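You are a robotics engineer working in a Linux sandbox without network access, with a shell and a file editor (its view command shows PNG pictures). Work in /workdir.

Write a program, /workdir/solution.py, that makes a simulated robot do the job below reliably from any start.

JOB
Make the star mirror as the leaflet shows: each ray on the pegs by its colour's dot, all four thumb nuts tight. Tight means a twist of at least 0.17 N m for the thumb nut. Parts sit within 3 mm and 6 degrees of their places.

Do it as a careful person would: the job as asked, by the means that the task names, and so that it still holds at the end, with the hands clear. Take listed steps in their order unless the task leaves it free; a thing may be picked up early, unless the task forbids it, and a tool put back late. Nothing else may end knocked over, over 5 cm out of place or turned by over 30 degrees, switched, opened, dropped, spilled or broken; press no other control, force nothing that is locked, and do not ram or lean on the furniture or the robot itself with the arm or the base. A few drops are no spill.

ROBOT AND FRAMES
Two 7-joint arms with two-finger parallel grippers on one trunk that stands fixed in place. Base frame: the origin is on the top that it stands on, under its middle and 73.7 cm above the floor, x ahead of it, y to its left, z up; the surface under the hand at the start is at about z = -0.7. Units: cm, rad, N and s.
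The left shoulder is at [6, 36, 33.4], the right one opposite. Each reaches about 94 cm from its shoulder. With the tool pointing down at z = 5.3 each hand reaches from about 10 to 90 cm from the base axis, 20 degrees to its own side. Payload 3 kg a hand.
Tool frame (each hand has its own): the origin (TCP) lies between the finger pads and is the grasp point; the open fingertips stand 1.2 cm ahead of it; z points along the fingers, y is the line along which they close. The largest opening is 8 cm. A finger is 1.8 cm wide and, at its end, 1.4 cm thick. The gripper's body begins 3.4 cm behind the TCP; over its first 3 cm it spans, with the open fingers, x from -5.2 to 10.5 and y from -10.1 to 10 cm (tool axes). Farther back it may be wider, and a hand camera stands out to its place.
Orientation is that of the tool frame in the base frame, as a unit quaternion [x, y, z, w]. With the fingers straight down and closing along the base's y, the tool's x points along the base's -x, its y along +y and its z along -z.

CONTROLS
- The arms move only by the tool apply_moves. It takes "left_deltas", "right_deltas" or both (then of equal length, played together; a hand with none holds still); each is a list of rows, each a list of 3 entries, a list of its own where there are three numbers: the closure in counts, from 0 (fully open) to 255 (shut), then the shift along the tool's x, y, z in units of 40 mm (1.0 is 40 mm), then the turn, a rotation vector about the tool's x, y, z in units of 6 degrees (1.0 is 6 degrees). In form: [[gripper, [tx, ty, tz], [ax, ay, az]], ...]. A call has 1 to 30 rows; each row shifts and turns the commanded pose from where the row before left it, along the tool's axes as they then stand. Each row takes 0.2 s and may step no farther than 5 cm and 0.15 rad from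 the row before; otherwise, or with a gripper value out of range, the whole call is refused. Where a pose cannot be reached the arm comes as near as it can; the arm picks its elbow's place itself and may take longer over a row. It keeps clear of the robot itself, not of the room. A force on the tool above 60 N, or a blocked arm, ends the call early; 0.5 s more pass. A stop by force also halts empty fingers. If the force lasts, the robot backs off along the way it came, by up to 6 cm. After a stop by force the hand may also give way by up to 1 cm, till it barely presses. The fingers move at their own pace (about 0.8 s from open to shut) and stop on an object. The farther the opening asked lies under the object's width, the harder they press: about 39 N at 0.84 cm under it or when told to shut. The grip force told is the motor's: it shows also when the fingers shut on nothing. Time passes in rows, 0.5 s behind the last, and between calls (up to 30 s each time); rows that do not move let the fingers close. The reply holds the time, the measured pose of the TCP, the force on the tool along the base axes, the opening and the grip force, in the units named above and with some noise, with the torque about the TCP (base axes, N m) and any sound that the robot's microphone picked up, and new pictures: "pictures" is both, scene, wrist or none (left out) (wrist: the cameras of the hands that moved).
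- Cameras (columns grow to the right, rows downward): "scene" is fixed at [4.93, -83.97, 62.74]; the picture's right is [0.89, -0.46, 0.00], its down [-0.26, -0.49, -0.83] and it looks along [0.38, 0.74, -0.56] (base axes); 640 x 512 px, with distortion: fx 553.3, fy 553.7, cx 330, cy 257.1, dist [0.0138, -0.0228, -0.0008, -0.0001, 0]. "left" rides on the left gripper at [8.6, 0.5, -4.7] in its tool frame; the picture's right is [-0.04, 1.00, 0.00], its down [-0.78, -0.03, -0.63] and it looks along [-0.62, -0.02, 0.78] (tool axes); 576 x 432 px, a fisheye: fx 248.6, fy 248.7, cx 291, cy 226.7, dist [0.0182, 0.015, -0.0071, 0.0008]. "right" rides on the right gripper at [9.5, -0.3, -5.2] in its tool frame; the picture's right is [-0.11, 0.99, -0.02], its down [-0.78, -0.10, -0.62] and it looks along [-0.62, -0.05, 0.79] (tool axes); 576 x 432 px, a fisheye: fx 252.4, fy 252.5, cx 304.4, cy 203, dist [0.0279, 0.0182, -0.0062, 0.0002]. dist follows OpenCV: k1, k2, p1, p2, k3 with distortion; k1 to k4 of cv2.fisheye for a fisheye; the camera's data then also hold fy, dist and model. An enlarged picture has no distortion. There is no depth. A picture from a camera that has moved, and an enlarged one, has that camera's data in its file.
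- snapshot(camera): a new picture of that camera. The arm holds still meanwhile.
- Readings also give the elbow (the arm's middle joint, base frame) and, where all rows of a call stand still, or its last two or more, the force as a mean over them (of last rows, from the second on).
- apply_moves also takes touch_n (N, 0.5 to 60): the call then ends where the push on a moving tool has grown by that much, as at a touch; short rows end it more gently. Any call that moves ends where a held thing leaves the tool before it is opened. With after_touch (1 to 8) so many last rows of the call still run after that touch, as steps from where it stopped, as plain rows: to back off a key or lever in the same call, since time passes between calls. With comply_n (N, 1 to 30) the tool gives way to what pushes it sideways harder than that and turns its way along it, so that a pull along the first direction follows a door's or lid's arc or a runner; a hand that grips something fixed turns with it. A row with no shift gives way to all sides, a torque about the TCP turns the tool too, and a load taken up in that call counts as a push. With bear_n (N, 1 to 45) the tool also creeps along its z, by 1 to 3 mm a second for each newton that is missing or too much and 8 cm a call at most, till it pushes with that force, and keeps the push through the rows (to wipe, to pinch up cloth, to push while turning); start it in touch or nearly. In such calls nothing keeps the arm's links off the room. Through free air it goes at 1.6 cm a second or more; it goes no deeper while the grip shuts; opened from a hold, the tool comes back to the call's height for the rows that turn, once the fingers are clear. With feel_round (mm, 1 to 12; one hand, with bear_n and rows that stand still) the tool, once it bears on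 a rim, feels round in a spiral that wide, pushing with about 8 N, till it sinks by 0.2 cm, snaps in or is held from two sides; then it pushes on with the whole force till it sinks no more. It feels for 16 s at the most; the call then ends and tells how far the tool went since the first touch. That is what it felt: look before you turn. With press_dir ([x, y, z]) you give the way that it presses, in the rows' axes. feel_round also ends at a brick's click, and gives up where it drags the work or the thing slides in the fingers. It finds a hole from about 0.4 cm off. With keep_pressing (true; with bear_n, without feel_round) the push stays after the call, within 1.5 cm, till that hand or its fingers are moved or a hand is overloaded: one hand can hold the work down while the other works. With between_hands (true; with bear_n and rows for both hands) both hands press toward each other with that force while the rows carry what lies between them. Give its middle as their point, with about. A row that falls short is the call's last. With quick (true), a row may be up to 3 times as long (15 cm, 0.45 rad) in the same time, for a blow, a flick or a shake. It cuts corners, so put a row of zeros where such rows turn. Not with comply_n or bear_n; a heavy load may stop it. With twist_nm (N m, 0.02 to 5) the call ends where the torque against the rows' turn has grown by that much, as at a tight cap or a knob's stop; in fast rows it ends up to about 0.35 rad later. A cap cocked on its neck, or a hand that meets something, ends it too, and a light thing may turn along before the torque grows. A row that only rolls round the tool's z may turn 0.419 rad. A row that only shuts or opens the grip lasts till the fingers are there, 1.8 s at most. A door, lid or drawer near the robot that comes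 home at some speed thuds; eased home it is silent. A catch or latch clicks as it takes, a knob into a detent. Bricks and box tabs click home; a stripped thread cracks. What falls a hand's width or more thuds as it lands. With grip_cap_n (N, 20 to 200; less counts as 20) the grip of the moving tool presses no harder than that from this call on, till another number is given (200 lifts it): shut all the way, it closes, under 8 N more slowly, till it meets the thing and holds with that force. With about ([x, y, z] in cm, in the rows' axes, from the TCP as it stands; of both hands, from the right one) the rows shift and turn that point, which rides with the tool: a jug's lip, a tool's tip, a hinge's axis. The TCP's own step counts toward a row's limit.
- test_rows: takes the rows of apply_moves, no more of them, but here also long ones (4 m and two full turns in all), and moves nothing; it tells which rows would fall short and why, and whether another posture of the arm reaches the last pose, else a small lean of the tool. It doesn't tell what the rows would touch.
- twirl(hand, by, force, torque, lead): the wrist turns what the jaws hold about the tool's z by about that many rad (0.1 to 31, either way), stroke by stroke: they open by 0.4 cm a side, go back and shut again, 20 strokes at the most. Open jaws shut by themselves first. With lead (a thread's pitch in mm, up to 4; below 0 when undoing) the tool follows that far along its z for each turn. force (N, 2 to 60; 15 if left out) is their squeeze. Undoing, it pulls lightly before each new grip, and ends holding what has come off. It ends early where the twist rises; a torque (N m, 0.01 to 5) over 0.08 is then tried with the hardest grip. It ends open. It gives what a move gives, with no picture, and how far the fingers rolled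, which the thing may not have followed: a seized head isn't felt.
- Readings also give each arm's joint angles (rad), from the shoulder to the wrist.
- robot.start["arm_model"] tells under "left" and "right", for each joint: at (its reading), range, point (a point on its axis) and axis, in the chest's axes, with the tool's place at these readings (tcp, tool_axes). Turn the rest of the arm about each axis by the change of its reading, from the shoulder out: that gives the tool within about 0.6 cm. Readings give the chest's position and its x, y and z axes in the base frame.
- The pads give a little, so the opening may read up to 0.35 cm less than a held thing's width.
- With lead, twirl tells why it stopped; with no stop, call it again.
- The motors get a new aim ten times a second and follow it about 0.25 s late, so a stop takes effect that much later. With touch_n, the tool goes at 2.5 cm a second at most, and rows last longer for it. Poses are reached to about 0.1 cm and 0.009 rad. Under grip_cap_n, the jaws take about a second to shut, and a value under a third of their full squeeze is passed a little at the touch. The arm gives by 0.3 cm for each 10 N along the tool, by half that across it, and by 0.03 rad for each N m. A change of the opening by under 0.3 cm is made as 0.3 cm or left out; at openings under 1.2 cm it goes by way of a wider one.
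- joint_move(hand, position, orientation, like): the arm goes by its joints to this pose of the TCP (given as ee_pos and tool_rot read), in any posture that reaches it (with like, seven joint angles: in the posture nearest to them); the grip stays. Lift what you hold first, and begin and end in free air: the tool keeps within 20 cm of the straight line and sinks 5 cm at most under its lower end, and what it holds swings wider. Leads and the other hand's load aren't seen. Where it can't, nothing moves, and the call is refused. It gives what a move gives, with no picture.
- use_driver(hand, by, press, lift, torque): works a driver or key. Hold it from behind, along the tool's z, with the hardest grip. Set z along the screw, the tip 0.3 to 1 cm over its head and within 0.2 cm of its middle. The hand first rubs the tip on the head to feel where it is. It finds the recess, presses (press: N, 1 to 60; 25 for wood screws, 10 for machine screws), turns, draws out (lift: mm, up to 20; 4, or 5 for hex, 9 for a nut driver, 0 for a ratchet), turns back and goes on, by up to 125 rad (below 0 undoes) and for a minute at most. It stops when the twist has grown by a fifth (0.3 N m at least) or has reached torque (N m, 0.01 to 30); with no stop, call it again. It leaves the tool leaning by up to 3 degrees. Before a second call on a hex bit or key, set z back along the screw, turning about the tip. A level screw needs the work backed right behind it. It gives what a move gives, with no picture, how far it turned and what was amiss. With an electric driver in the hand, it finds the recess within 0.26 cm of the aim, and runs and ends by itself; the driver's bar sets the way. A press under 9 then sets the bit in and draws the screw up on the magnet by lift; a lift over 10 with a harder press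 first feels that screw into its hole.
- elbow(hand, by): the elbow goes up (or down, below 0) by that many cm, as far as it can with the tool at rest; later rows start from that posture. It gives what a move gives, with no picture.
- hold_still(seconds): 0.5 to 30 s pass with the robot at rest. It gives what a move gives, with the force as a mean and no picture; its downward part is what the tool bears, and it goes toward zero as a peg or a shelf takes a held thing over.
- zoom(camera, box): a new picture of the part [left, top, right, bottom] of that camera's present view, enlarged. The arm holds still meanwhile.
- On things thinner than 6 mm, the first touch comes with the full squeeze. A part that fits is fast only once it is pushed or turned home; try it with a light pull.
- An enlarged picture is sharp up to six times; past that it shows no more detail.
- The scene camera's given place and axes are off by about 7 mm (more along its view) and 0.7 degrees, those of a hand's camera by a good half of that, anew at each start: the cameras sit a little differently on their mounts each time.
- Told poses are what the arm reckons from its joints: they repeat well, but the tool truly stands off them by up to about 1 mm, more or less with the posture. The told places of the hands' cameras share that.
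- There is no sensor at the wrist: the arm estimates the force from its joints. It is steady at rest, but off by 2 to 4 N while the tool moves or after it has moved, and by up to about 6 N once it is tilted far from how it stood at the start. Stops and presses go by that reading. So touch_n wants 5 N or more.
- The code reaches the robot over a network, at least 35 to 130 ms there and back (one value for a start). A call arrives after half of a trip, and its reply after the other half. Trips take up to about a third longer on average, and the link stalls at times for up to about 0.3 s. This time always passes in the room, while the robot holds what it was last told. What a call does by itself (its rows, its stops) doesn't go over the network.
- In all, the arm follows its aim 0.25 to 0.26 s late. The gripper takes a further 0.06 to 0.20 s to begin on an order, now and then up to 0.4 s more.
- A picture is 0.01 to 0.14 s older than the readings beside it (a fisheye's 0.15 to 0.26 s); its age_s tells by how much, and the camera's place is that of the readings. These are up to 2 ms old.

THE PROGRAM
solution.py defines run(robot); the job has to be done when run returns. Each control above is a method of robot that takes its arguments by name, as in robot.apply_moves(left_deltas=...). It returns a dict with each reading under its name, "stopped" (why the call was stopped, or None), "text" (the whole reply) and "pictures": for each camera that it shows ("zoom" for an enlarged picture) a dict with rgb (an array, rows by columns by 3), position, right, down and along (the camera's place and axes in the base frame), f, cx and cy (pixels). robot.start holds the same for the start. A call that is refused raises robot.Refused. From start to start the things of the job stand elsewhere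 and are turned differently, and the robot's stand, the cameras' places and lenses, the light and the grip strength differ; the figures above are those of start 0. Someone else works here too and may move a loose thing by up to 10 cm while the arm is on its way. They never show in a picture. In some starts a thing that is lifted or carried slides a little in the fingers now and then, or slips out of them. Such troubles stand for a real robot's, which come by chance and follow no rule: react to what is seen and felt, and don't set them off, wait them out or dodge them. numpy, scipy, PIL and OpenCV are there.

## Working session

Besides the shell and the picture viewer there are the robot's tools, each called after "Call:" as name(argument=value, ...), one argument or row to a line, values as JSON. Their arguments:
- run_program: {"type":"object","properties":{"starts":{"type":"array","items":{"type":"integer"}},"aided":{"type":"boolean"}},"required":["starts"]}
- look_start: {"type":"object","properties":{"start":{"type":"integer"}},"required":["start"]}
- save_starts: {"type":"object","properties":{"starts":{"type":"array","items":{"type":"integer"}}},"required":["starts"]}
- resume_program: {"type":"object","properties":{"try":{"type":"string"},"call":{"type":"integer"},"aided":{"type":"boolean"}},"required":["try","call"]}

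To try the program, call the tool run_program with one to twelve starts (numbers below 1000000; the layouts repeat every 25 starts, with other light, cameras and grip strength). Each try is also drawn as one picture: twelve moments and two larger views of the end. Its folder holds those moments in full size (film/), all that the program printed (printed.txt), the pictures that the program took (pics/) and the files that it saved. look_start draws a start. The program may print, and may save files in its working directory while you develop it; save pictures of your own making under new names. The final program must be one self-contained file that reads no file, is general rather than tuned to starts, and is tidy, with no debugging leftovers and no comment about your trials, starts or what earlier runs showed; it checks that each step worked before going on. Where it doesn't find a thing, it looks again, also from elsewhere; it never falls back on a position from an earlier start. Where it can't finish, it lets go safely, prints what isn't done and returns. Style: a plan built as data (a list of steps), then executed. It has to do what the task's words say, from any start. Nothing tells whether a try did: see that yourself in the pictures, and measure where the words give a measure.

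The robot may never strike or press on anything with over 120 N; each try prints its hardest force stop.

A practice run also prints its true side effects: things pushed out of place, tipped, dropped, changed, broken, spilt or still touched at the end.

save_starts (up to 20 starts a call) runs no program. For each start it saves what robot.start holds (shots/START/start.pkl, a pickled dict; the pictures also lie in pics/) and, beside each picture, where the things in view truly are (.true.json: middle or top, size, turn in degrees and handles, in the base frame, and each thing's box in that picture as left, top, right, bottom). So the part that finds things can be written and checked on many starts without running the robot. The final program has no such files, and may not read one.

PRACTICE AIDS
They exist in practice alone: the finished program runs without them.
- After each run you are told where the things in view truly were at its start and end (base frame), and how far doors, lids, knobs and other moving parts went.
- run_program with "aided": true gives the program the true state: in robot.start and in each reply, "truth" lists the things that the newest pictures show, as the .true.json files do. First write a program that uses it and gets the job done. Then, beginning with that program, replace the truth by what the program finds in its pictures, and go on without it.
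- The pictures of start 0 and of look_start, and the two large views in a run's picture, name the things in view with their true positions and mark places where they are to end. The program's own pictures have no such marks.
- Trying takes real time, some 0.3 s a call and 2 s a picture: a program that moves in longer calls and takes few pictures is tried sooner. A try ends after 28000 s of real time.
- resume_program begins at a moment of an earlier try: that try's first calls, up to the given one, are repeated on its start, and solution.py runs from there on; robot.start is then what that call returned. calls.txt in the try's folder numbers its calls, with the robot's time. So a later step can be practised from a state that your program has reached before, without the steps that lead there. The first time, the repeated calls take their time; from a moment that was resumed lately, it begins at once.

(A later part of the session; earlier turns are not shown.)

```bash
cd /workdir && cat src/c_body.py
```

```text
# ---------------------------------------------------------------- moving

TIP = 1.2           # from the TCP to the fingertips
FINGER_WIDTH, FINGER_DEPTH = 1.8, 1.4
TABLE = -0.7        # about where the table top is
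TOUCH = 6           # N; the push that counts as a touch
STILL = [0.0, 0.0, 0.0]
LOOKOUT_SHIFTS = ((0, 0, 0), (-5, 9, -6), (4, -9, -4))


class Body:
    """Moves both arms and keeps them clear of each other and of the room."""

    def __init__(self, robot):
        self.robot = robot
        self.now = dict(robot.start)
        chest = np.array(self.now["chest position"])
        self.arms = {hand: Arm(self.now["arm_model"][hand], chest) for hand in HANDS}
        self.aim = {hand: self.tool(hand) for hand in HANDS}
        self.closure = dict.fromkeys(HANDS, 0)
        self.load = {hand: np.zeros((0, 3)) for hand in HANDS}
        self.room, self.rested = None, True
        self.random = np.random.default_rng(0)

    def call(self, name, **arguments):
        try:
            reply = getattr(self.robot, name)(**arguments)
        except self.robot.Refused as refusal:
            raise Refusal(str(refusal)) from refusal
        self.now.update(reply)
        self.rested = name in ("hold_still", "snapshot", "zoom")
        return reply

    def tool(self, hand):
        return pose(self.now[hand + "_ee_pos"], Rotation.from_quat(self.now[hand + "_tool_rot"]).as_matrix())

    def joints(self, hand):
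        return np.array(self.now[hand + "_joint angles"])

    def width(self, hand):
        return self.now[hand + "_width"]

    def twist(self, hand):
        return self.now[hand + "_moment"][2]

    def clearance(self, hand, joints):
        """The room that each posture leaves beyond the safety margins; below 0 is too close."""
        arm, other = self.arms[hand], HANDS[hand == "left"]
        balls = arm.balls(joints)
        outer, upper = LINK >= 4, LINK <= 1

        def from_post(centre, radius, top):
            return np.hypot(norm(balls[..., :2] - centre), np.maximum(balls[..., 2] - top, 0)) - radius

        def from_balls(mine, centres, radii):
            return (norm(mine[:, :, None] - centres[:, None]) - radii).min(2)

        own = np.minimum(from_post(arm.shoulder[:2], 9.6, 33), from_post(arm.shoulder[:2] - (7, 0), 12.5, 4))
        own[:, upper] = np.inf
        own[:, outer] = np.minimum(own[:, outer], from_balls(balls[:, outer], balls[:, upper], RADIUS[upper] + 2))
        gaps = [own, from_post((0, 0), 8, 90), from_post(self.arms[other].shoulder[:2], 10, 33),
                from_balls(balls, self.arms[other].balls(self.joints(other)), RADIUS + 3)]
        if self.room is not None:
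            x, y, z = np.moveaxis(apply(inverse(self.room), balls), -1, 0)
            leaflet = np.maximum.reduce([0.82 * (15.5 - x) + 0.57 * (z + 1.5), np.abs(y) - 29, z - 30])
            work = np.hypot(np.maximum(np.hypot(x, y) - 5.5, 0), np.maximum(z - 2.3, 0)) - 0.4
            gaps += [leaflet, 34 - x, 58 - y, RADIUS + 3 * (np.minimum(z - 1.0, work) - RADIUS)]
        return (np.minimum.reduce(gaps) - RADIUS).min(1)

    def stances(self, hand, way, count=4):
        """Good postures for the first pose of a way, from which the arm can follow all of it.

        Returns (cost, joints) pairs, the best first.
        """
        arm = self.arms[hand]
        first = arm.postures(way[0])
        first = first[(arm.slack(first).min(1) > 0.04) & (np.abs(first[:, [0, 2]]).max(1) < 2.3)]
        first = first[::len(first) // 90 + 1]
        joints, room, slack = first, np.full(len(first), np.inf), np.full(first.shape, np.inf)
        for tool in way:
            if not len(first):
                return []
            joints, reached = arm.follow(joints, tool[:3, 3], tool[:3, :3])
            room, slack = np.minimum(room, self.clearance(hand, joints)), np.minimum(slack, arm.slack(joints))
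            keep = reached & (room > 0) & (slack.min(1) > 0.04) & (joints[:, 3] > 0.75)
            first, joints, room, slack = first[keep], joints[keep], room[keep], slack[keep]
        cost = (np.maximum(0, 3 - room) + 6 * np.maximum(0, 0.3 - slack).sum(1) + first[:, 2] ** 2
                + 0.4 * first[:, 4] ** 2 + 3 * np.maximum(0, 1.3 - first[:, 3])
                + 0.1 * np.abs(first - self.joints(hand)).sum(1))
        best = []
        for k in np.argsort(cost):
            if len(best) < count and all(np.abs(first[k] - taken).max() > 0.3 for _, taken in best):
                best.append((cost[k], first[k]))
        return best

    def tip_corners(self, hand):
        reach = self.width(hand) / 2 + FINGER_DEPTH
        return np.array([(x * FINGER_WIDTH / 2, y * reach, TIP) for x in (-1, 1) for y in (-1, 1)])

    def fingertips(self, hand):
        return apply(self.tool(hand), self.tip_corners(hand))

    def lowest(self, hand, joints):
        """The height of the lowest point of the fingers and of what they hold."""
        axes, origins = self.arms[hand].links(joints)
        return origins[:, 7, 2] + (axes[:, 7, 2] @ np.vstack([self.tip_corners(hand), self.load[hand]]).T).min(1)

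    def passable(self, hand, start, end, floor, ceiling, room):
        """Whether an even move of the joints keeps clear, within a band of heights, and near a straight line."""
        between = np.linspace(start, end, int(np.abs(end - start).max() / 0.06) + 2)
        low, places = self.lowest(hand, between), self.arms[hand].links(between)[1][:, 7]
        direct = norm(places - np.linspace(places[0], places[-1], len(places))).max() < 17
        return (direct and max(floor, min(low[0], low[-1]) - 3) <= low.min() and low.max() <= ceiling
                and self.clearance(hand, between).min() >= room)

    def route(self, hand, end, tries):
        """A few postures that lead to the given one through free air, or None.

        Paths grow at random from both ends until two of them can be joined.
        """
        arm, ends = self.arms[hand], np.array([self.joints(hand), end])
        heights = self.lowest(hand, ends)
        floor = min(heights.min() - 0.5, TABLE + (5.5 if self.room is not None else 30))
        room = min(0, self.clearance(hand, ends).min() - 0.1)
        box = np.maximum(ends.min(0) - 0.7, arm.low + 0.05), np.minimum(ends.max(0) + 0.7, arm.high - 0.05)
        trees = [[ends[0]]], [[ends[1]]]

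        def free(a, b):
            return self.passable(hand, a, b, floor, heights.max() + 4 + k / 20, room)

        def nearest(tree, joints):
            return tree[np.argmin(norm([path[-1] for path in tree] - joints))]

        for k in range(tries):
            grown, other = trees[k % 2], trees[1 - k % 2]
            if k:
                lure = self.random.uniform(*box)
                path = nearest(grown, lure)
                joints = path[-1] + self.random.uniform(0.2, 1) * unit(lure - path[-1])
                if arm.slack(joints).min() < 0.04 or not free(path[-1], joints):
                    continue
                grown.append(path + [joints])
            path = nearest(other, grown[-1][-1])
            if free(grown[-1][-1], path[-1]):
                way, kept = (grown[-1] + path[::-1])[::(-1) ** k], []
                while len(way) > 1:
                    way = way[max([1] + [j for j in range(2, len(way)) if free(way[0], way[j])]):]
                    kept.append(way[0])
                return kept
        return None

    def swing(self, hand, joints):
        tool = self.arms[hand].tool(joints)
        reply = self.call("joint_move", hand=hand, position=tool[:3, 3].tolist(), like=joints.tolist(),
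                          orientation=Rotation.from_matrix(tool[:3, :3]).as_quat().tolist())
        self.aim[hand] = self.tool(hand) if reply["stopped"] else tool
        if reply["stopped"]:
            raise Trouble(reply["stopped"])

    def travel(self, hand, way):
        """Takes the hand to the first pose of a way, in a posture that suits the rest of it."""
        stances = self.stances(hand, way)
        for tries, (_, end) in itertools.product((300, 1500), stances):
            route = self.route(hand, end, tries)
            try:
                for joints in route or []:
                    self.swing(hand, joints)
            except Refusal:
                continue
            if route:
                return
        raise Trouble(f"the {hand} arm finds no clear way to {np.round(way[0][:3, 3])}")

    def rows(self, hand, goal, step):
        start = self.aim[hand]
        whole = gap(start, goal)
        count = int(max(norm(whole[:3]) / step, norm(whole[3:]) / 0.1)) + 1
        marks = [start @ nudge(whole * k / count) for k in range(count + 1)]
        steps = [gap(a, b) for a, b in zip(marks, marks[1:])]
        return [[self.closure[hand], (s[:3] / 4).tolist(), (s[3:] / (6 * DEG)).tolist()] for s in steps]

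    def slide(self, hand, goal, step=1.5, touch=None):
        """Moves the tool in a straight line. With touch (N), tells whether it met something."""
        start, rows = self.aim[hand], self.rows(hand, goal, step)
        options = {"touch_n": touch} if touch else {}
        for k in range(0, len(rows), 30):
            stopped = self.call("apply_moves", **{hand + "_deltas": rows[k:k + 30]}, **options)["stopped"]
            if stopped:
                whole, done = gap(start, goal), gap(start, self.tool(hand))
                self.aim[hand] = start @ nudge(whole * (done @ whole) / (whole @ whole + 1e-9))
                if touch and "as was asked" in stopped:
                    return True
                raise Trouble(stopped)
        short = norm(gap(goal, self.tool(hand))[:3]) > (1.0 if touch else 0.5)
        self.aim[hand] = self.tool(hand) if short else goal
        if short:
            raise Trouble(f"the {hand} arm fell short of {np.round(goal[:3, 3], 1)}")
        return False

    def settle(self, hand, goal):
        """Brings the tool as near to a pose in free air as the motors' steps allow.

        Returns the pose that had to be commanded for that.
        """
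        self.slide(hand, goal)
        for _ in range(4):
            miss = goal[:3, 3] - self.tool(hand)[:3, 3]
            far = np.abs(miss) > (0.055, 0.055, 0.1)
            if not far.any():
                break
            self.slide(hand, shifted(self.aim[hand], far * (miss - 0.025 * np.sign(miss))))
        return self.aim[hand]

    def roll(self, hand, angle):
        """Turns the tool about its own axis."""
        count = int(abs(angle) / 0.4) + 1
        row = [self.closure[hand], STILL, [0.0, 0.0, angle / count / (6 * DEG)]]
        stopped = self.call("apply_moves", **{hand + "_deltas": [row] * count})["stopped"]
        self.aim[hand] = self.aim[hand] @ flat((0, 0, 0), angle)
        if stopped or norm(gap(self.aim[hand], self.tool(hand))[3:]) > 0.1:
            self.aim[hand] = self.tool(hand)
            raise Trouble(stopped or f"the {hand} wrist can turn no farther")

    def wait(self, hand, **options):
        self.call("apply_moves", **{hand + "_deltas": [[self.closure[hand], STILL, STILL]]}, **options)

    def rest(self, hand):
        """Lets the arm come to rest, since a picture is a little older than the readings."""
        if not self.rested:
            self.wait(hand)

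    def open_to(self, hand, width, **options):
        closure = int(round(np.clip(255 * (1 - width / 8), 0, 255)))
        if closure != self.closure[hand] or abs(self.width(hand) - width) > 0.2:
            self.closure[hand] = closure
            self.wait(hand, **options)

    def park(self, shift=(0, 0, 0)):
        """Takes both hands high up, the lower one first, with their cameras facing the table."""
        for hand in sorted(HANDS, key=lambda hand: self.tool(hand)[2, 3]):
            place = np.array([39, 0.8 * self.arms[hand].shoulder[1], 45]) + shift
            if norm(self.tool(hand)[:3, 3] - place) > 1:
                self.travel(hand, [pointing_down(place, 0, 30 * DEG)])

    def rise(self, hand, height):
        """Lifts the fingers and their load straight up to a height, if they are under it."""
        lack = height - self.lowest(hand, self.joints(hand))[0]
        if lack > 0.3:
            self.slide(hand, shifted(self.aim[hand], lack * UP))
```

```bash
cd /workdir && cat src/i_work.py src/j_plan.py
```

```text
# ---------------------------------------------------------------- handling parts

SPARE = 0.4                             # the gap between each open finger and the part
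HOVER = 6.0                             # the height from which a hand comes down
LEANS = np.array([0, 10, -10, 20, 30]) * DEG
SEATED = np.array([0.25, 0.45, 0.25])   # the largest offsets of a part that lies on its seat
GROPES = polar([0, 0, 0.15, 0.15, 0.15, 0.15], np.arange(6) * np.pi / 2)    # where a part is tried, in turn
PITCH = 0.08                            # of the studs' thread
TIGHT, AMPLE = 0.17, 0.33               # N m: the twist asked for, and one that is surely over it


def turns(folds):
    count = min(folds, 12)
    return [flat((0, 0, 0), 2 * np.pi * k / count) for k in range(count)]


def backed(tool, by):
    return tool @ pose((0, 0, -by))


def way_down(tool):
    return [shifted(tool, HOVER * UP), tool]


@dataclass
class Move:
    """How a part gets from where it lies to its seat."""
    part: Part
    hand: str
    grip: Grip
    hold: np.ndarray        # the tool's pose in the part's frame
    turn: np.ndarray        # by how much the part is turned against the seat, as its symmetry allows


class Fitter:
    """Carries out the steps of the plan."""

    def __init__(self, body, bench):
        self.body, self.bench = body, bench
        self.carrying = None

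    def crowding(self, part, tool, width):
        """A cost for open fingers that are not level, or come near other things or a grip that failed."""
        cost = 15 * abs(tool[2, 1])
        for miss in part.misses:
            cost += 4 * max(0, 1 - norm(gap(miss, tool)[:2]) / 1.5 - 1.2 * norm(np.cross(miss[:3, 1], tool[:3, 1])))
        for margin, price in ((0.1, 8), (0.5, 1)):
            x, y = np.meshgrid(np.linspace(-1, 1, 7) * (FINGER_WIDTH / 2 + margin),
                               width / 2 + np.linspace(0, 1, 7) * (SPARE + FINGER_DEPTH + margin))
            tips = apply(tool, [np.stack([x, side * y, TIP + 0 * x], -1) for side in (-1, 1)])
            for shape, frame in self.bench.solids(but=part):
                points = apply(inverse(frame), tips)
                cost += price * (shape.over[shape.cells(points)] > points[..., 2]).any()
        return cost

    def effort(self, hand, way):
        stances = self.body.stances(hand, way, 1)
        return stances[0][0] if stances else np.inf

    def choose(self, part, seat):
        """The best hand and grip for taking a part to a seat, or None."""
        scale, target, best = self.bench.scale, self.bench.on_board(seat.frame), (np.inf, None)
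        hands = sorted(HANDS, key=lambda hand: norm(part.centre - self.body.arms[hand].shoulder))
        for lean, hand, grip in itertools.product(LEANS, hands, part.kind.grips):
            cost, hold = grip.cost + 12 * abs(lean) + 1.5 * hands.index(hand), grip.tool(scale, lean)
            if cost >= best[0]:
                continue
            picks = []
            for turn in turns(part.kind.folds):
                tool = part.frame @ turn @ hold
                picks.append((self.crowding(part, tool, grip.width * scale)
                              + self.effort(hand, [backed(tool, HOVER), tool]), turn))
            pick_cost, pick = min(picks, key=lambda p: p[0])
            if cost + pick_cost >= best[0]:
                continue
            put_cost, put = min(((self.effort(hand, way_down(target @ turn @ hold)), turn)
                                 for turn in turns(seat.folds)), key=lambda p: p[0])
            if cost + pick_cost + put_cost < best[0]:
                best = cost + pick_cost + put_cost, Move(part, hand, grip, pick @ hold, put @ inverse(pick))
        return best[1]

    def pick(self, move):
        body, bench, part, hand = self.body, self.bench, move.part, move.hand
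        width = move.grip.width * bench.scale
        body.open_to(hand, width + 2 * SPARE)
        body.travel(hand, [backed(part.frame @ move.hold, height) for height in (HOVER, 0)])
        bench.revisit(hand, part, 1.2, 0.15)
        low = part.kind.shape.high[2] - move.grip.place[2] + 1.0
        for _ in range(3):
            body.settle(hand, backed(part.frame @ move.hold, low))
            if bench.revisit(hand, part, 0.6, 0) < 0.15:
                break
        tool = part.frame @ move.hold
        part.misses.append(tool)
        body.slide(hand, backed(body.settle(hand, backed(tool, low)), -low), 0.2, TOUCH)
        if -gap(tool, body.tool(hand))[2] > (move.grip.highest - move.grip.place[2]) * bench.scale:
            raise Trouble(f"a finger met something beside the {part.kind.name}")
        body.open_to(hand, 0, grip_cap_n=200)
        if abs(body.width(hand) - width + 0.1) > 0.3:
            raise Trouble(f"the fingers did not close on the {part.kind.name}")
        self.carry(move)
        body.slide(hand, shifted(body.aim[hand], (HOVER - 0.5) * UP), 1.0)

    def carry(self, move):
        self.carrying = move
        self.body.load[move.hand] = apply(inverse(move.hold), move.part.kind.shape.points[::10])

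    def check_hold(self, move):
        """Measures how the part sits in the fingers now."""
        body, hand, kind = self.body, move.hand, move.part.kind
        if body.width(hand) < 0.2:
            raise Trouble(f"the {kind.name} slipped out of the fingers")
        sighting = self.bench.sight(hand, kind, body.tool(hand) @ inverse(move.hold), 0.8, 0.2, tilts=(0.3, 0.6))
        if sighting.score < FOUND:
            raise Trouble(f"the {kind.name} does not sit in the fingers as it should")
        move.hold = inverse(sighting.frame) @ body.tool(hand)
        self.carry(move)

    def insert(self, move, seat):
        """Lowers a held part until the pegs or studs are through its holes."""
        body, bench, hand = self.body, self.bench, move.hand

        def goal():
            return bench.on_board(seat.frame) @ move.turn @ move.hold

        self.check_hold(move)
        body.travel(hand, way_down(goal()))
        caught = move.part.kind.caught * bench.scale
        for aside in GROPES:
            move.part.frame = body.tool(hand) @ inverse(move.hold)
            bench.refresh_board(hand)
            body.slide(hand, shifted(goal(), aside + (caught + 1.8) * UP))
            self.check_hold(move)
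            aim = body.settle(hand, shifted(goal(), aside + (caught + 1.8) * UP))
            room = body.fingertips(hand)[:, 2].min() - bench.board[2, 3] - seat.floor * bench.scale
            body.slide(hand, shifted(aim, -min(caught + 1.85, room) * UP), 0.15, TOUCH)
            if body.tool(hand)[2, 3] - goal()[2, 3] < caught:
                return
            body.slide(hand, shifted(goal(), HOVER * UP), 1.0)
        raise Trouble(f"the {move.part.kind.name} does not go onto its seat")

    def release(self, hand):
        """Opens the fingers a little, if they are shut, and lifts them clear of the work."""
        body = self.body
        if body.closure[hand] == 255:
            body.open_to(hand, body.width(hand) + 0.6)
        body.load[hand] = np.zeros((0, 3))
        with suppress(Trouble):
            body.rise(hand, self.bench.board[2, 3] + HOVER + 0.5)

    def confirm(self, hand, part, seat):
        """Looks at a part on the backboard and notes whether it lies on the seat."""
        self.bench.revisit(hand, part, 1.0, 0.1 * part.kind.folds)
        part.seat = seat if (self.bench.offsets(part, seat) < SEATED + (0, 0, seat.proud)).all() else None
        return part.seat is seat

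    def filled(self, seat):
        """Whether a part lies on the seat; looks if one is known to be near it."""
        bench = self.bench
        bench.survey([bench.kit[seat.kind]])
        return any(self.confirm(bench.overlook(), part, seat) for part in list(bench.parts)
                   if part.kind.name == seat.kind and bench.offsets(part, seat)[0] < 1)

    def check(self, seat):
        if not self.filled(seat):
            raise Trouble(f"the {seat.kind} is not on its seat")

    def fit(self, seat):
        """Puts a part on the seat, unless one lies there. The part found last is taken first."""
        bench = self.bench
        if self.filled(seat):
            return
        self.body.park()
        loose = [part for part in reversed(bench.parts) if part.kind.name == seat.kind and not part.seat]
        move = next(filter(None, (self.choose(part, seat) for part in loose)), None)
        if not move:
            bench.parts = [part for part in bench.parts if part not in loose]
            raise Trouble(f"no {seat.kind} is seen within reach")
        self.pick(move)
        self.insert(move, seat)
        self.carrying = None
        move.part.frame = shifted(bench.on_board(seat.frame) @ move.turn, seat.proud * UP)
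        self.release(move.hand)
        bench.refresh_board(move.hand)
        if not self.confirm(move.hand, move.part, seat):
            raise Trouble(f"the {seat.kind} did not settle on its seat")

    def straddle(self, nut, seat):
        """Sets the open fingers of the better placed hand around a nut on its stud."""
        body, bench = self.body, self.bench

        def way(yaw):
            tool = pointing_down((*nut.centre[:2], bench.board[2, 3] + seat.floor * bench.scale + TIP), yaw)
            return way_down(tool) + [tool @ flat((0, 0, 0), roll) for roll in np.linspace(-0.5, np.pi + 0.5, 6)]

        body.park()
        hand, yaw = min(itertools.product(HANDS, np.arange(12) * np.pi / 6),
                        key=lambda option: self.effort(option[0], way(option[1])))
        body.open_to(hand, 2 * (nut.kind.shape.radius + SPARE))
        body.travel(hand, way(yaw))
        bench.refresh_board(hand)
        body.slide(hand, backed(way(yaw)[1], 2))
        bench.revisit(hand, nut, 0.6, np.pi)
        body.slide(hand, backed(body.settle(hand, backed(way(yaw)[1], 2)), -2), 0.2, 2 * TOUCH)
        if norm(gap(way(yaw)[1], body.tool(hand))[:3]) > 0.25:
            raise Trouble("a finger met something beside the nut")
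        return hand

    def wrench(self, hand):
        """Turns a nut by up to half a turn with the full grip, and tells whether it came tight.

        One reading of the twist is too noisy to go by. So it takes two ample ones in a row,
        or one over the mark while the nut's corners pry the slipping fingers apart.
        """
        body, opening = self.body, self.body.width(hand)
        body.open_to(hand, 0, grip_cap_n=200)
        widths, twists, tight = [body.width(hand)], [0.0], False
        while len(widths) <= 18 and not tight:
            body.roll(hand, 10 * DEG)
            widths.append(body.width(hand))
            twists.append(body.twist(hand))
            tight = min(twists[-2:]) > AMPLE or (widths[-1] - min(widths) > 0.08 and max(twists[-3:]) > TIGHT)
        body.open_to(hand, opening)
        body.roll(hand, -10 * DEG * (len(widths) - 1))
        return tight

    def tighten(self, seat):
        """Runs a nut down its stud with a light grip, then turns it tight."""
        body, bench = self.body, self.bench
        if not any(part.seat is seat for part in bench.parts):
            self.fit(seat)
        nut = next(part for part in bench.parts if part.seat is seat)
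        hand = self.straddle(nut, seat)
        opening = body.width(hand)
        for _ in range(int(2 * (nut.frame - bench.on_board(seat.frame))[2, 3] / PITCH)):
            body.open_to(hand, 0, grip_cap_n=20)
            body.roll(hand, np.pi)
            body.open_to(hand, opening)
            body.roll(hand, -np.pi)
        tight = any(self.wrench(hand) for _ in range(4))
        self.release(hand)
        bench.refresh_board(hand)
        bench.revisit(hand, nut, 0.8, np.pi)
        if not tight or (bench.offsets(nut, seat) > SEATED).any():
            raise Trouble("the nut is not down tight on the ring")

    def recover(self):
        """Puts back what a hand still holds, and takes both hands clear of the work."""
        body, bench, move = self.body, self.bench, self.carrying
        if move:
            if body.width(move.hand) > 0.2:
                body.rise(move.hand, bench.board[2, 3] + HOVER - 2)
                body.travel(move.hand, way_down(move.part.misses[-1]))
                body.slide(move.hand, move.part.misses[-1], 0.3, TOUCH)
            self.carrying = None
            bench.parts.remove(move.part)
        for hand in HANDS:
            self.release(hand)


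# ---------------------------------------------------------------- the job

@dataclass
class Step:
    action: str             # the name of a method of Fitter
    seat: Seat
    attempts: int = 8

    def __str__(self):
        x, y = self.seat.frame[:2, 3]
        where = f" at {np.arctan2(y, x) / DEG % 360:g} degrees from the brown dot" if x or y else ""
        return f"{self.action} the {self.seat.kind}{where}"


def make_plan(colours):
    """The leaflet's steps: every other ray, the rays between them, strap, mirror, ring and nuts."""
    loose = [Seat(colours[k] + " ray", flat(polar(RAY_SEAT, RAY_ANGLES[k]), RAY_ANGLES[k]))
             for k in (0, 2, 4, 6, 1, 3, 5, 7)]
    loose += [Seat("hanger strap", flat((STRAP_PEG, 0, 0))), Seat("mirror", flat((0, 0, 0), np.pi / 4), 4, 0.0)]
    over_mirror = MIRROR_HEIGHT + 0.12
    ring = Seat("clamp ring", flat((0, 0, PLY)), 4, over_mirror)
    nuts = [Seat("thumb nut", flat(polar(STUD_CIRCLE, STUD_ANGLES[k], PLY + RING_HEIGHT)), 12, over_mirror, 0.6)
            for k in (0, 2, 1, 3)]
    plan = [Step("fit", seat) for seat in loose]
    plan += [Step("fit", seat) for seat in loose]
    plan += [Step("fit", ring)]
    plan += [Step(action, seat) for seat in nuts for action in ("fit", "tighten")]
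    return plan + [Step("check", seat, 2) for seat in [*loose, ring, *nuts]]


def attempt(action, attempts, recover=None):
    """Runs an action until it works, with a recovery after each trouble."""
    for left in reversed(range(attempts)):
        try:
            return action()
        except Trouble as trouble:
            print(f"Trouble: {trouble}")
            if recover:
                attempt(recover, 3)
            if not left:
                raise


def run(robot):
    body = Body(robot)
    bench = Bench(body)
    fitter = Fitter(body, bench)
    plan = ["everything"]
    try:
        attempt(bench.measure, 3)
        plan = make_plan(attempt(bench.dot_colours, 3))
        attempt(bench.take_stock, 3)
        while plan:
            step = plan[0]
            attempt(lambda: getattr(fitter, step.action)(step.seat), step.attempts, fitter.recover)
            plan.pop(0)
        print("The star mirror is assembled and its four nuts are tight.")
    except Trouble:
        print("Not done:", *plan, sep="\n  ")
    try:
        attempt(body.park, 3)
    except Trouble:
        print("The hands are lifted off the work, but not parked.")
```

```bash
cd /workdir && cat src/d_shape.py src/e_kit.py src/f_vision.py
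```

```text
# ---------------------------------------------------------------- shapes

def disc(radius, centre=(0, 0)):
    return lambda p: norm(p - centre[:2]) - radius


def stick(start, end, radius):
    start, run = np.array(start, float), np.subtract(end, start)
    return lambda p: norm(p - start - np.clip((p - start) @ run / (run @ run), 0, 1)[..., None] * run) - radius


def polygon(sides, radius):
    """A regular polygon with a corner on the x axis."""
    pitch = 2 * np.pi / sides
    return lambda p: (norm(p) * np.cos(np.arctan2(p[..., 1], p[..., 0]) % pitch - pitch / 2)
                      - radius * np.cos(pitch / 2))


def beyond(x, side):
    return lambda p: side * (x - p[..., 0])


def joined(*outlines):
    return lambda p: np.minimum.reduce([outline(p) for outline in outlines])


def without(outline, *cuts):
    return lambda p: np.maximum.reduce([outline(p)] + [-cut(p) for cut in cuts])


def trace(outline, low, high, spacing):
    """Points on an outline (a signed distance function) and their outward normals."""
    def slope(p):
        return unit(np.stack([outline(p + d) - outline(p - d) for d in 1e-4 * np.eye(2)], -1))

    axes = [np.arange(a - spacing, b + spacing, spacing) for a, b in zip(low, high)]
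    points = np.stack(np.meshgrid(*axes), -1).reshape(-1, 2)
    points = points[np.abs(outline(points)) < spacing / 2]
    points -= outline(points)[:, None] * slope(points)
    normals = slope(points)
    along = 0.03 * normals[:, ::-1] * (1, -1)
    smooth = np.abs([outline(points + along), outline(points - along)]).max(0) < 0.005
    return points[smooth], normals[smooth]


def box_span(starts, ways, low, high):
    """Where rays enter and leave a box."""
    ways = np.where(np.abs(ways) < 1e-9, 1e-9, ways)
    a, b = (low - starts) / ways, (high - starts) / ways
    return np.maximum(np.minimum(a, b).max(-1), 0), np.maximum(a, b).min(-1)


class Shape:
    """A solid made of flat layers (bottom, top, outline), with marks (outlines) on its top."""

    def __init__(self, low, high, layers, marks=(), spacing=0.12, traced=None):
        self.low = np.array([*low, min(layer[0] for layer in layers)])
        self.high = np.array([*high, max(layer[1] for layer in layers)])
        self.cell = max(self.high[0] - self.low[0], 3) / 1100
        grid = np.stack(np.meshgrid(*[np.arange(a, b + self.cell, self.cell) for a, b in zip(low, high)],
                                    indexing="ij"), -1)
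        self.under, self.over = np.full(grid.shape[:2], np.inf), np.full(grid.shape[:2], -np.inf)
        for bottom, top, outline in layers:
            inside = outline(grid) < 0
            self.under[inside] = np.minimum(self.under[inside], bottom)
            self.over[inside] = np.maximum(self.over[inside], top)
        edges = []
        for bottom, top, outline in layers[:traced]:
            points, normals = (np.pad(x, ((0, 0), (0, 1))) for x in trace(outline, low, high, spacing))
            for z, side in ((top, 1), (bottom, -1)):
                at, across = points + z * UP, 0.025 * (normals - side * UP)
                sharp = ~self.holds(at + across) & ~self.holds(at - across)
                edges.append(np.c_[at, normals, np.full((len(at), 2), (side, 0))][sharp])
        for outline in marks:
            points, normals = (np.pad(x, ((0, 0), (0, 1))) for x in trace(outline, low, high, spacing))
            edges.append(np.c_[points + self.high[2] * UP, normals, np.ones((len(points), 2))])
        edges = np.concatenate(edges)
        self.points, self.normals, self.sides, self.marked = edges[:, :3], edges[:, 3:6], edges[:, 6], edges[:, 7] > 0

    def scaled(self, by):
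        other = copy.copy(self)
        for name in ("low", "high", "cell", "under", "over", "points"):
            setattr(other, name, getattr(self, name) * by)
        return other

    @property
    def middle(self):
        return (self.low + self.high) / 2

    @property
    def radius(self):
        return (self.high[0] - self.low[0]) / 2

    def cells(self, points):
        index = np.rint((points[..., :2] - self.low[:2]) / self.cell).astype(int)
        return tuple(np.moveaxis(np.clip(index, 0, np.array(self.over.shape) - 1), -1, 0))

    def holds(self, points):
        cells = self.cells(points)
        return (self.under[cells] < points[..., 2]) & (points[..., 2] < self.over[cells])

    def stops(self, starts, ways, length=np.inf):
        """Which rays run into the solid."""
        enter, leave = box_span(starts, ways, self.low, self.high)
        leave = np.minimum(leave, length)
        hit = enter < leave
        steps = enter[hit, None] + (leave - enter)[hit, None] * np.linspace(0.05, 1, 24) ** 1.5
        hit[hit] = self.holds(starts[hit, None] + steps[..., None] * ways[hit, None]).any(1)
        return hit

    def face(self):
        """Points spread over the upper side."""
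        i, j = (60 * k for k in np.nonzero(self.over[::60, ::60] > -np.inf))
        return np.c_[self.low[0] + i * self.cell, self.low[1] + j * self.cell, self.over[i, j] + 0.01]

    def facing(self, eye):
        """The edge points that an eye sees, their normals, points just outside them, and their fades.

        A fade is 1 where the solid's colour ends at the edge, -1 where it begins, else 0.
        """
        beside = self.points + 1.5 * self.cell * (self.normals + self.sides[:, None] * UP)
        ways = eye - beside
        clear = ~self.stops(beside, ways)
        rim = ((ways * self.normals).sum(1) > 0) != (ways[:, 2] * self.sides > 0)
        rim &= ~self.stops(beside, -ways)
        return self.points[clear], self.normals[clear], beside[clear], np.where(self.marked, -1, rim)[clear]


# ---------------------------------------------------------------- the kit
# Nominal sizes; the kit's true scale is measured on the backboard.

STUD_CIRCLE, STUD_HEIGHT, PEG_HEIGHT = 4.4, 2.1, 0.9
RAY_SEAT, STRAP_PEG, RAY_DOT, STRAP_DOT = 7.4, 9.0, 9.5, 10.2
PLY, RING_HEIGHT, MIRROR_HEIGHT, NUT_HEIGHT, BOARD_HEIGHT, MAT_HEIGHT = 0.38, 0.6, 1.62, 1.3, 0.9, 0.9
ROUND = 3600
RAY_ANGLES = (np.arange(8) + 0.5) * np.pi / 4
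STUD_ANGLES = np.arange(4) * np.pi / 2


def board_shape():
    """The backboard's face is at height 0 and its x axis points at the brown dot."""
    dots = joined(disc(0.395, (STRAP_DOT, 0)), *[disc(0.44, p) for p in polar(RAY_DOT, RAY_ANGLES)])
    return Shape((-11.5, -11.5), (11.5, 11.5), [(-BOARD_HEIGHT, 0, polygon(8, 11.368))],
                 [dots, without(disc(2.708), disc(2.585))], spacing=0.22)


def ray_shape():
    """The origin is between the two holes and the fork points along x."""
    stem = stick((-3.84, 0), (6.15, 0), 0.666)
    fork = joined(*[stick((1.3, 0), (5.59, y), 0.666) for y in (-2.468, 2.468)])
    return Shape((-4.6, -3.25), (6.9, 3.25),
                 [(0, PLY / 2, without(stem, disc(0.25, (-0.8, 0)), disc(0.25, (0.8, 0)))),
                  (PLY / 2, PLY, joined(without(stem, beyond(-1.45, 1)), without(fork, beyond(1.45, -1))))])


def strap_shape():
    """The origin is at the middle hole and the eye points along x."""
    body = joined(stick((-4.646, 0), (3.9, 0), 0.554), disc(1.2, (3.9, 0)))
    return Shape((-5.3, -1.3), (5.2, 1.3),
                 [(0, PLY, without(body, disc(0.595, (3.9, 0)), disc(0.25), disc(0.295, (-4.6, 0))))])


def ring_shape():
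    holes = [disc(0.3, p) for p in polar(STUD_CIRCLE, STUD_ANGLES)]
    return Shape((-5.9, -5.9), (5.9, 5.9), [(0, RING_HEIGHT, without(disc(5.8), disc(2.395), *holes))])


def mirror_shape():
    return Shape((-2.8, -2.8), (2.8, 2.8),
                 [(0, PLY, disc(2.7)), (PLY, MIRROR_HEIGHT, disc(2.1)), (PLY, 1.3, disc(2.3))], [disc(2.04)], traced=1)


def nut_shape():
    return Shape((-1.3, -1.3), (1.3, 1.3),
                 [(0.4, NUT_HEIGHT, without(polygon(12, 1.252), disc(0.281))), (0, 0.45, disc(0.6))],
                 spacing=0.07, traced=1)


@dataclass
class Grip:
    """A way to hold a part, in the part's frame."""
    place: tuple            # between the fingertips
    yaw: float
    width: float
    highest: float          # the fingertips hold the part up to this height
    cost: float = 0.0

    def tool(self, scale, lean=0.0):
        reach = TIP * np.cos(lean) + FINGER_WIDTH / 2 * abs(np.sin(lean))
        return pointing_down(np.multiply(self.place, scale) + reach * UP, self.yaw, lean)


def both_ways(place, yaw, *rest):
    return [Grip(place, yaw + turn, *rest) for turn in (0, np.pi)]


@dataclass(eq=False)
class Kind:
    name: str
    colour: str
    shape: Shape
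    folds: int              # how many times it looks the same in a full turn
    grips: list = ()
    caught: float = 0.0     # within this height over its seat, the pegs or studs are through its holes
    count: int = 1
    glossy: bool = False    # its colour in a picture cannot be relied on

    def scaled(self, by):
        return replace(self, shape=self.shape.scaled(by))


def make_kit():
    ray = ray_shape()
    ray_grips = both_ways((0.25, 0, -0.25), 0, 1.33, 0.06) + both_ways((-1.85, 0, -0.2), 0, 1.33, 0.18, 2)
    strap_grips = both_ways((-0.5, 0, -0.2), 0, 1.11, 0.18)
    ring_grips = both_ways(polar(4.0, np.pi / 4, 0.05), -np.pi / 4, 3.55, 0.3)
    kinds = [Kind("backboard", "white", board_shape(), 8),
             Kind("pink ray", "pink", ray, 1, ray_grips, 0.55, count=4),
             Kind("teal ray", "teal", ray, 1, ray_grips, 0.55, count=4),
             Kind("hanger strap", "brown", strap_shape(), 1, strap_grips, 0.55),
             Kind("clamp ring", "yellow", ring_shape(), 4, ring_grips, 1.5),
             Kind("mirror", "yellow", mirror_shape(), ROUND, [Grip((0, 0, 0.55), 0, 4.6, 1.0)], 0.25, glossy=True),
             Kind("thumb nut", "yellow", nut_shape(), 12, [Grip((0, 0, 0.5), np.pi / 12, 2.42, 1.0)], 1.0,
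                  count=4, glossy=True)]
    return {kind.name: kind for kind in kinds}


# ---------------------------------------------------------------- seeing

HUES = {"pink": (336, 22), "teal": (186, 26), "brown": (22, 16), "yellow": (43, 19)}


class View:
    """A hand camera's picture, with the poses of the camera and of the tool that carries it."""

    def __init__(self, picture, camera, width):
        self.rgb = picture["rgb"].astype(np.float32)
        self.focal = np.array([picture["f"], picture.get("fy", picture["f"])])
        self.centre = np.array([picture["cx"], picture["cy"]]) - 0.5
        self.fisheye = picture.get("dist")
        self.camera, self.width = camera, width
        self.tool = camera.told(picture) @ inverse(camera.told_mount)
        self.soft = cv2.GaussianBlur(self.rgb, (0, 0), 0.7)
        self.tints = {}

    @property
    def frame(self):
        return self.tool @ self.camera.mount

    def pixels(self, seen):
        """Pixels of points given in the camera's axes."""
        if self.fisheye is None:
            return self.centre + self.focal * seen[..., :2] / np.maximum(seen[..., 2:], 0.1)
        angle = np.arctan2(norm(seen[..., :2]), seen[..., 2])
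        angle = angle * np.polyval([*self.fisheye[::-1], 1], angle ** 2)
        return self.centre + self.focal * angle[..., None] * unit(seen[..., :2])

    def project(self, points):
        return self.pixels(apply(inverse(self.frame), points))

    def shows(self, pixels, margin=3):
        inside = ((pixels > margin) & (pixels < np.array(self.rgb.shape[1::-1]) - 1 - margin)).all(-1)
        return inside if self.fisheye is None else inside & (norm(pixels - self.centre) < 265)

    def magnification(self, point):
        """Pixels to the cm, across the line of sight."""
        return norm(self.project(point + 0.1 * self.frame[:3, 0]) - self.project(point)) / 0.1

    @staticmethod
    def sample(image, pixels):
        return cv2.remap(image, np.clip(pixels, -9, 9999).astype(np.float32), None, cv2.INTER_LINEAR,
                         borderMode=cv2.BORDER_REPLICATE)

    def tint(self, colour):
        """How strongly each pixel shows a colour, from 0 to 1."""
        if colour not in self.tints:
            hue, depth, value = cv2.split(cv2.cvtColor(self.soft / self.camera.white + 2, cv2.COLOR_RGB2HSV))
            if colour == "white":
                self.tints[colour] = (1 - depth) * value / np.percentile(value, 98)
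            else:
                middle, spread = HUES[colour]
                self.tints[colour] = depth * np.clip((spread + 8 - np.abs(wrap(hue - middle, 360))) / 8, 0, 1)
        return self.tints[colour]

    def behind_hand(self, points):
        """Which points the gripper hides."""
        starts = apply(inverse(self.tool), points)
        ways, half = self.camera.mount[:3, 3] - starts, self.width / 2
        hidden = np.less(*box_span(starts, ways, (-3.3, -10.5, -12), (3.3, 10.5, -3.2)))
        for side in ((1, 1, 1), (1, -1, 1)):
            for low, high in (((-1.0, half - 0.08, -0.9), (1.0, half + 1.6, TIP + 0.1)),
                              ((-1.2, half + 0.4, -3.4), (1.2, half + 2.9, -0.3))):
                hidden |= np.less(*box_span(starts * side, ways * side, low, high))
        return hidden

    def hides(self, points, others):
        """Which points the gripper or other things, given as (shape, frame) pairs, hide."""
        hidden = self.behind_hand(points)
        for shape, frame in others:
            starts = apply(inverse(frame), points)
            hidden |= shape.stops(starts, apply(inverse(frame), self.frame[:3, 3]) - starts, 1)
        return hidden

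    def outline(self, shape, frame, others=()):
        """The edge points of a shape that are in sight: points, pixels, normals and fades."""
        points, normals, beside, fades = shape.facing(apply(inverse(frame), self.frame[:3, 3]))
        pixels, beside = self.project(apply(frame, points)), apply(frame, beside)
        along = self.project(apply(frame, points + 0.01 * np.cross(UP, normals))) - pixels
        across = unit(along[:, ::-1] * (1, -1))
        across *= np.where((across * (self.project(beside) - pixels)).sum(1) < 0, -1, 1)[:, None]
        clear = self.shows(pixels) & ~self.hides(beside, others)
        return points[clear], pixels[clear], across[clear], fades[clear]

    def edges(self, kind, frame, reach, others=()):
        """Pairs a thing's edge points with the picture's edges up to reach (cm) beside them."""
        points, pixels, across, fades = self.outline(kind.shape, frame, others)
        if not len(points):
            return Edges(self, points, pixels, across, np.zeros(0))
        span = np.clip(reach * self.magnification(apply(frame, kind.shape.middle)), 2.5, 40)
        offsets = np.arange(-np.ceil(span) - 3, np.ceil(span) + 3.1, 0.5)
        line = pixels[:, None] + offsets[:, None] * across[:, None]
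        along = (across[:, ::-1] * (1, -1))[:, None]
        profile = np.mean([self.sample(self.soft, line + k * along) for k in (-2, -1, 0, 1, 2)], 0)
        slope = norm(np.roll(profile, -2, 1) - np.roll(profile, 2, 1))
        strength = slope ** 2 / (slope ** 2 + (4 + 0.06 * profile.max(-1)) ** 2)
        tint = self.sample(self.tint(kind.colour), line)
        fading = fades[:, None] * (np.roll(tint, 5, 1) - np.roll(tint, -5, 1)) / 0.15
        strength *= np.where(fades[:, None], np.clip(fading, 0.45 if kind.glossy else 0.3, 1), 0.8)
        before, after = np.roll(slope, 1, 1), np.roll(slope, -1, 1)
        strength *= (slope > before) & (slope >= after) & (np.abs(offsets) <= span)
        pick = np.arange(len(points)), np.argmax(strength * np.exp(-(offsets / span) ** 2), 1)
        fine = 0.25 * (after - before)[pick] / np.maximum((2 * slope - before - after)[pick], 1e-6)
        found = pixels + (offsets[pick[1]] + np.clip(fine, -0.3, 0.3))[:, None] * across
        return Edges(self, points, found, across, np.where(strength[pick] > 0.12, strength[pick], 0))


@dataclass
class Edges:
    view: View
    points: np.ndarray
    pixels: np.ndarray
    across: np.ndarray
    weights: np.ndarray

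    def misses(self, seen_as, scale=1.0):
        """How many pixels each edge is off, for a pose of the thing in the camera's axes."""
        return ((self.view.pixels(apply(seen_as, self.points * scale)) - self.pixels) * self.across).sum(1)


class Camera:
    """A hand camera, whose told mount and colour cast are corrected on the backboard."""

    def __init__(self, picture, tool):
        self.told_mount = inverse(tool) @ self.told(picture)
        self.mount = self.told_mount
        self.white = np.ones(3, np.float32)
        self.lens = View(picture, self, 0)

    @staticmethod
    def told(picture):
        axes = np.array([picture["right"], picture["down"], picture["along"]]).T
        return pose(picture["position"], Rotation.from_matrix(axes).as_matrix())
```

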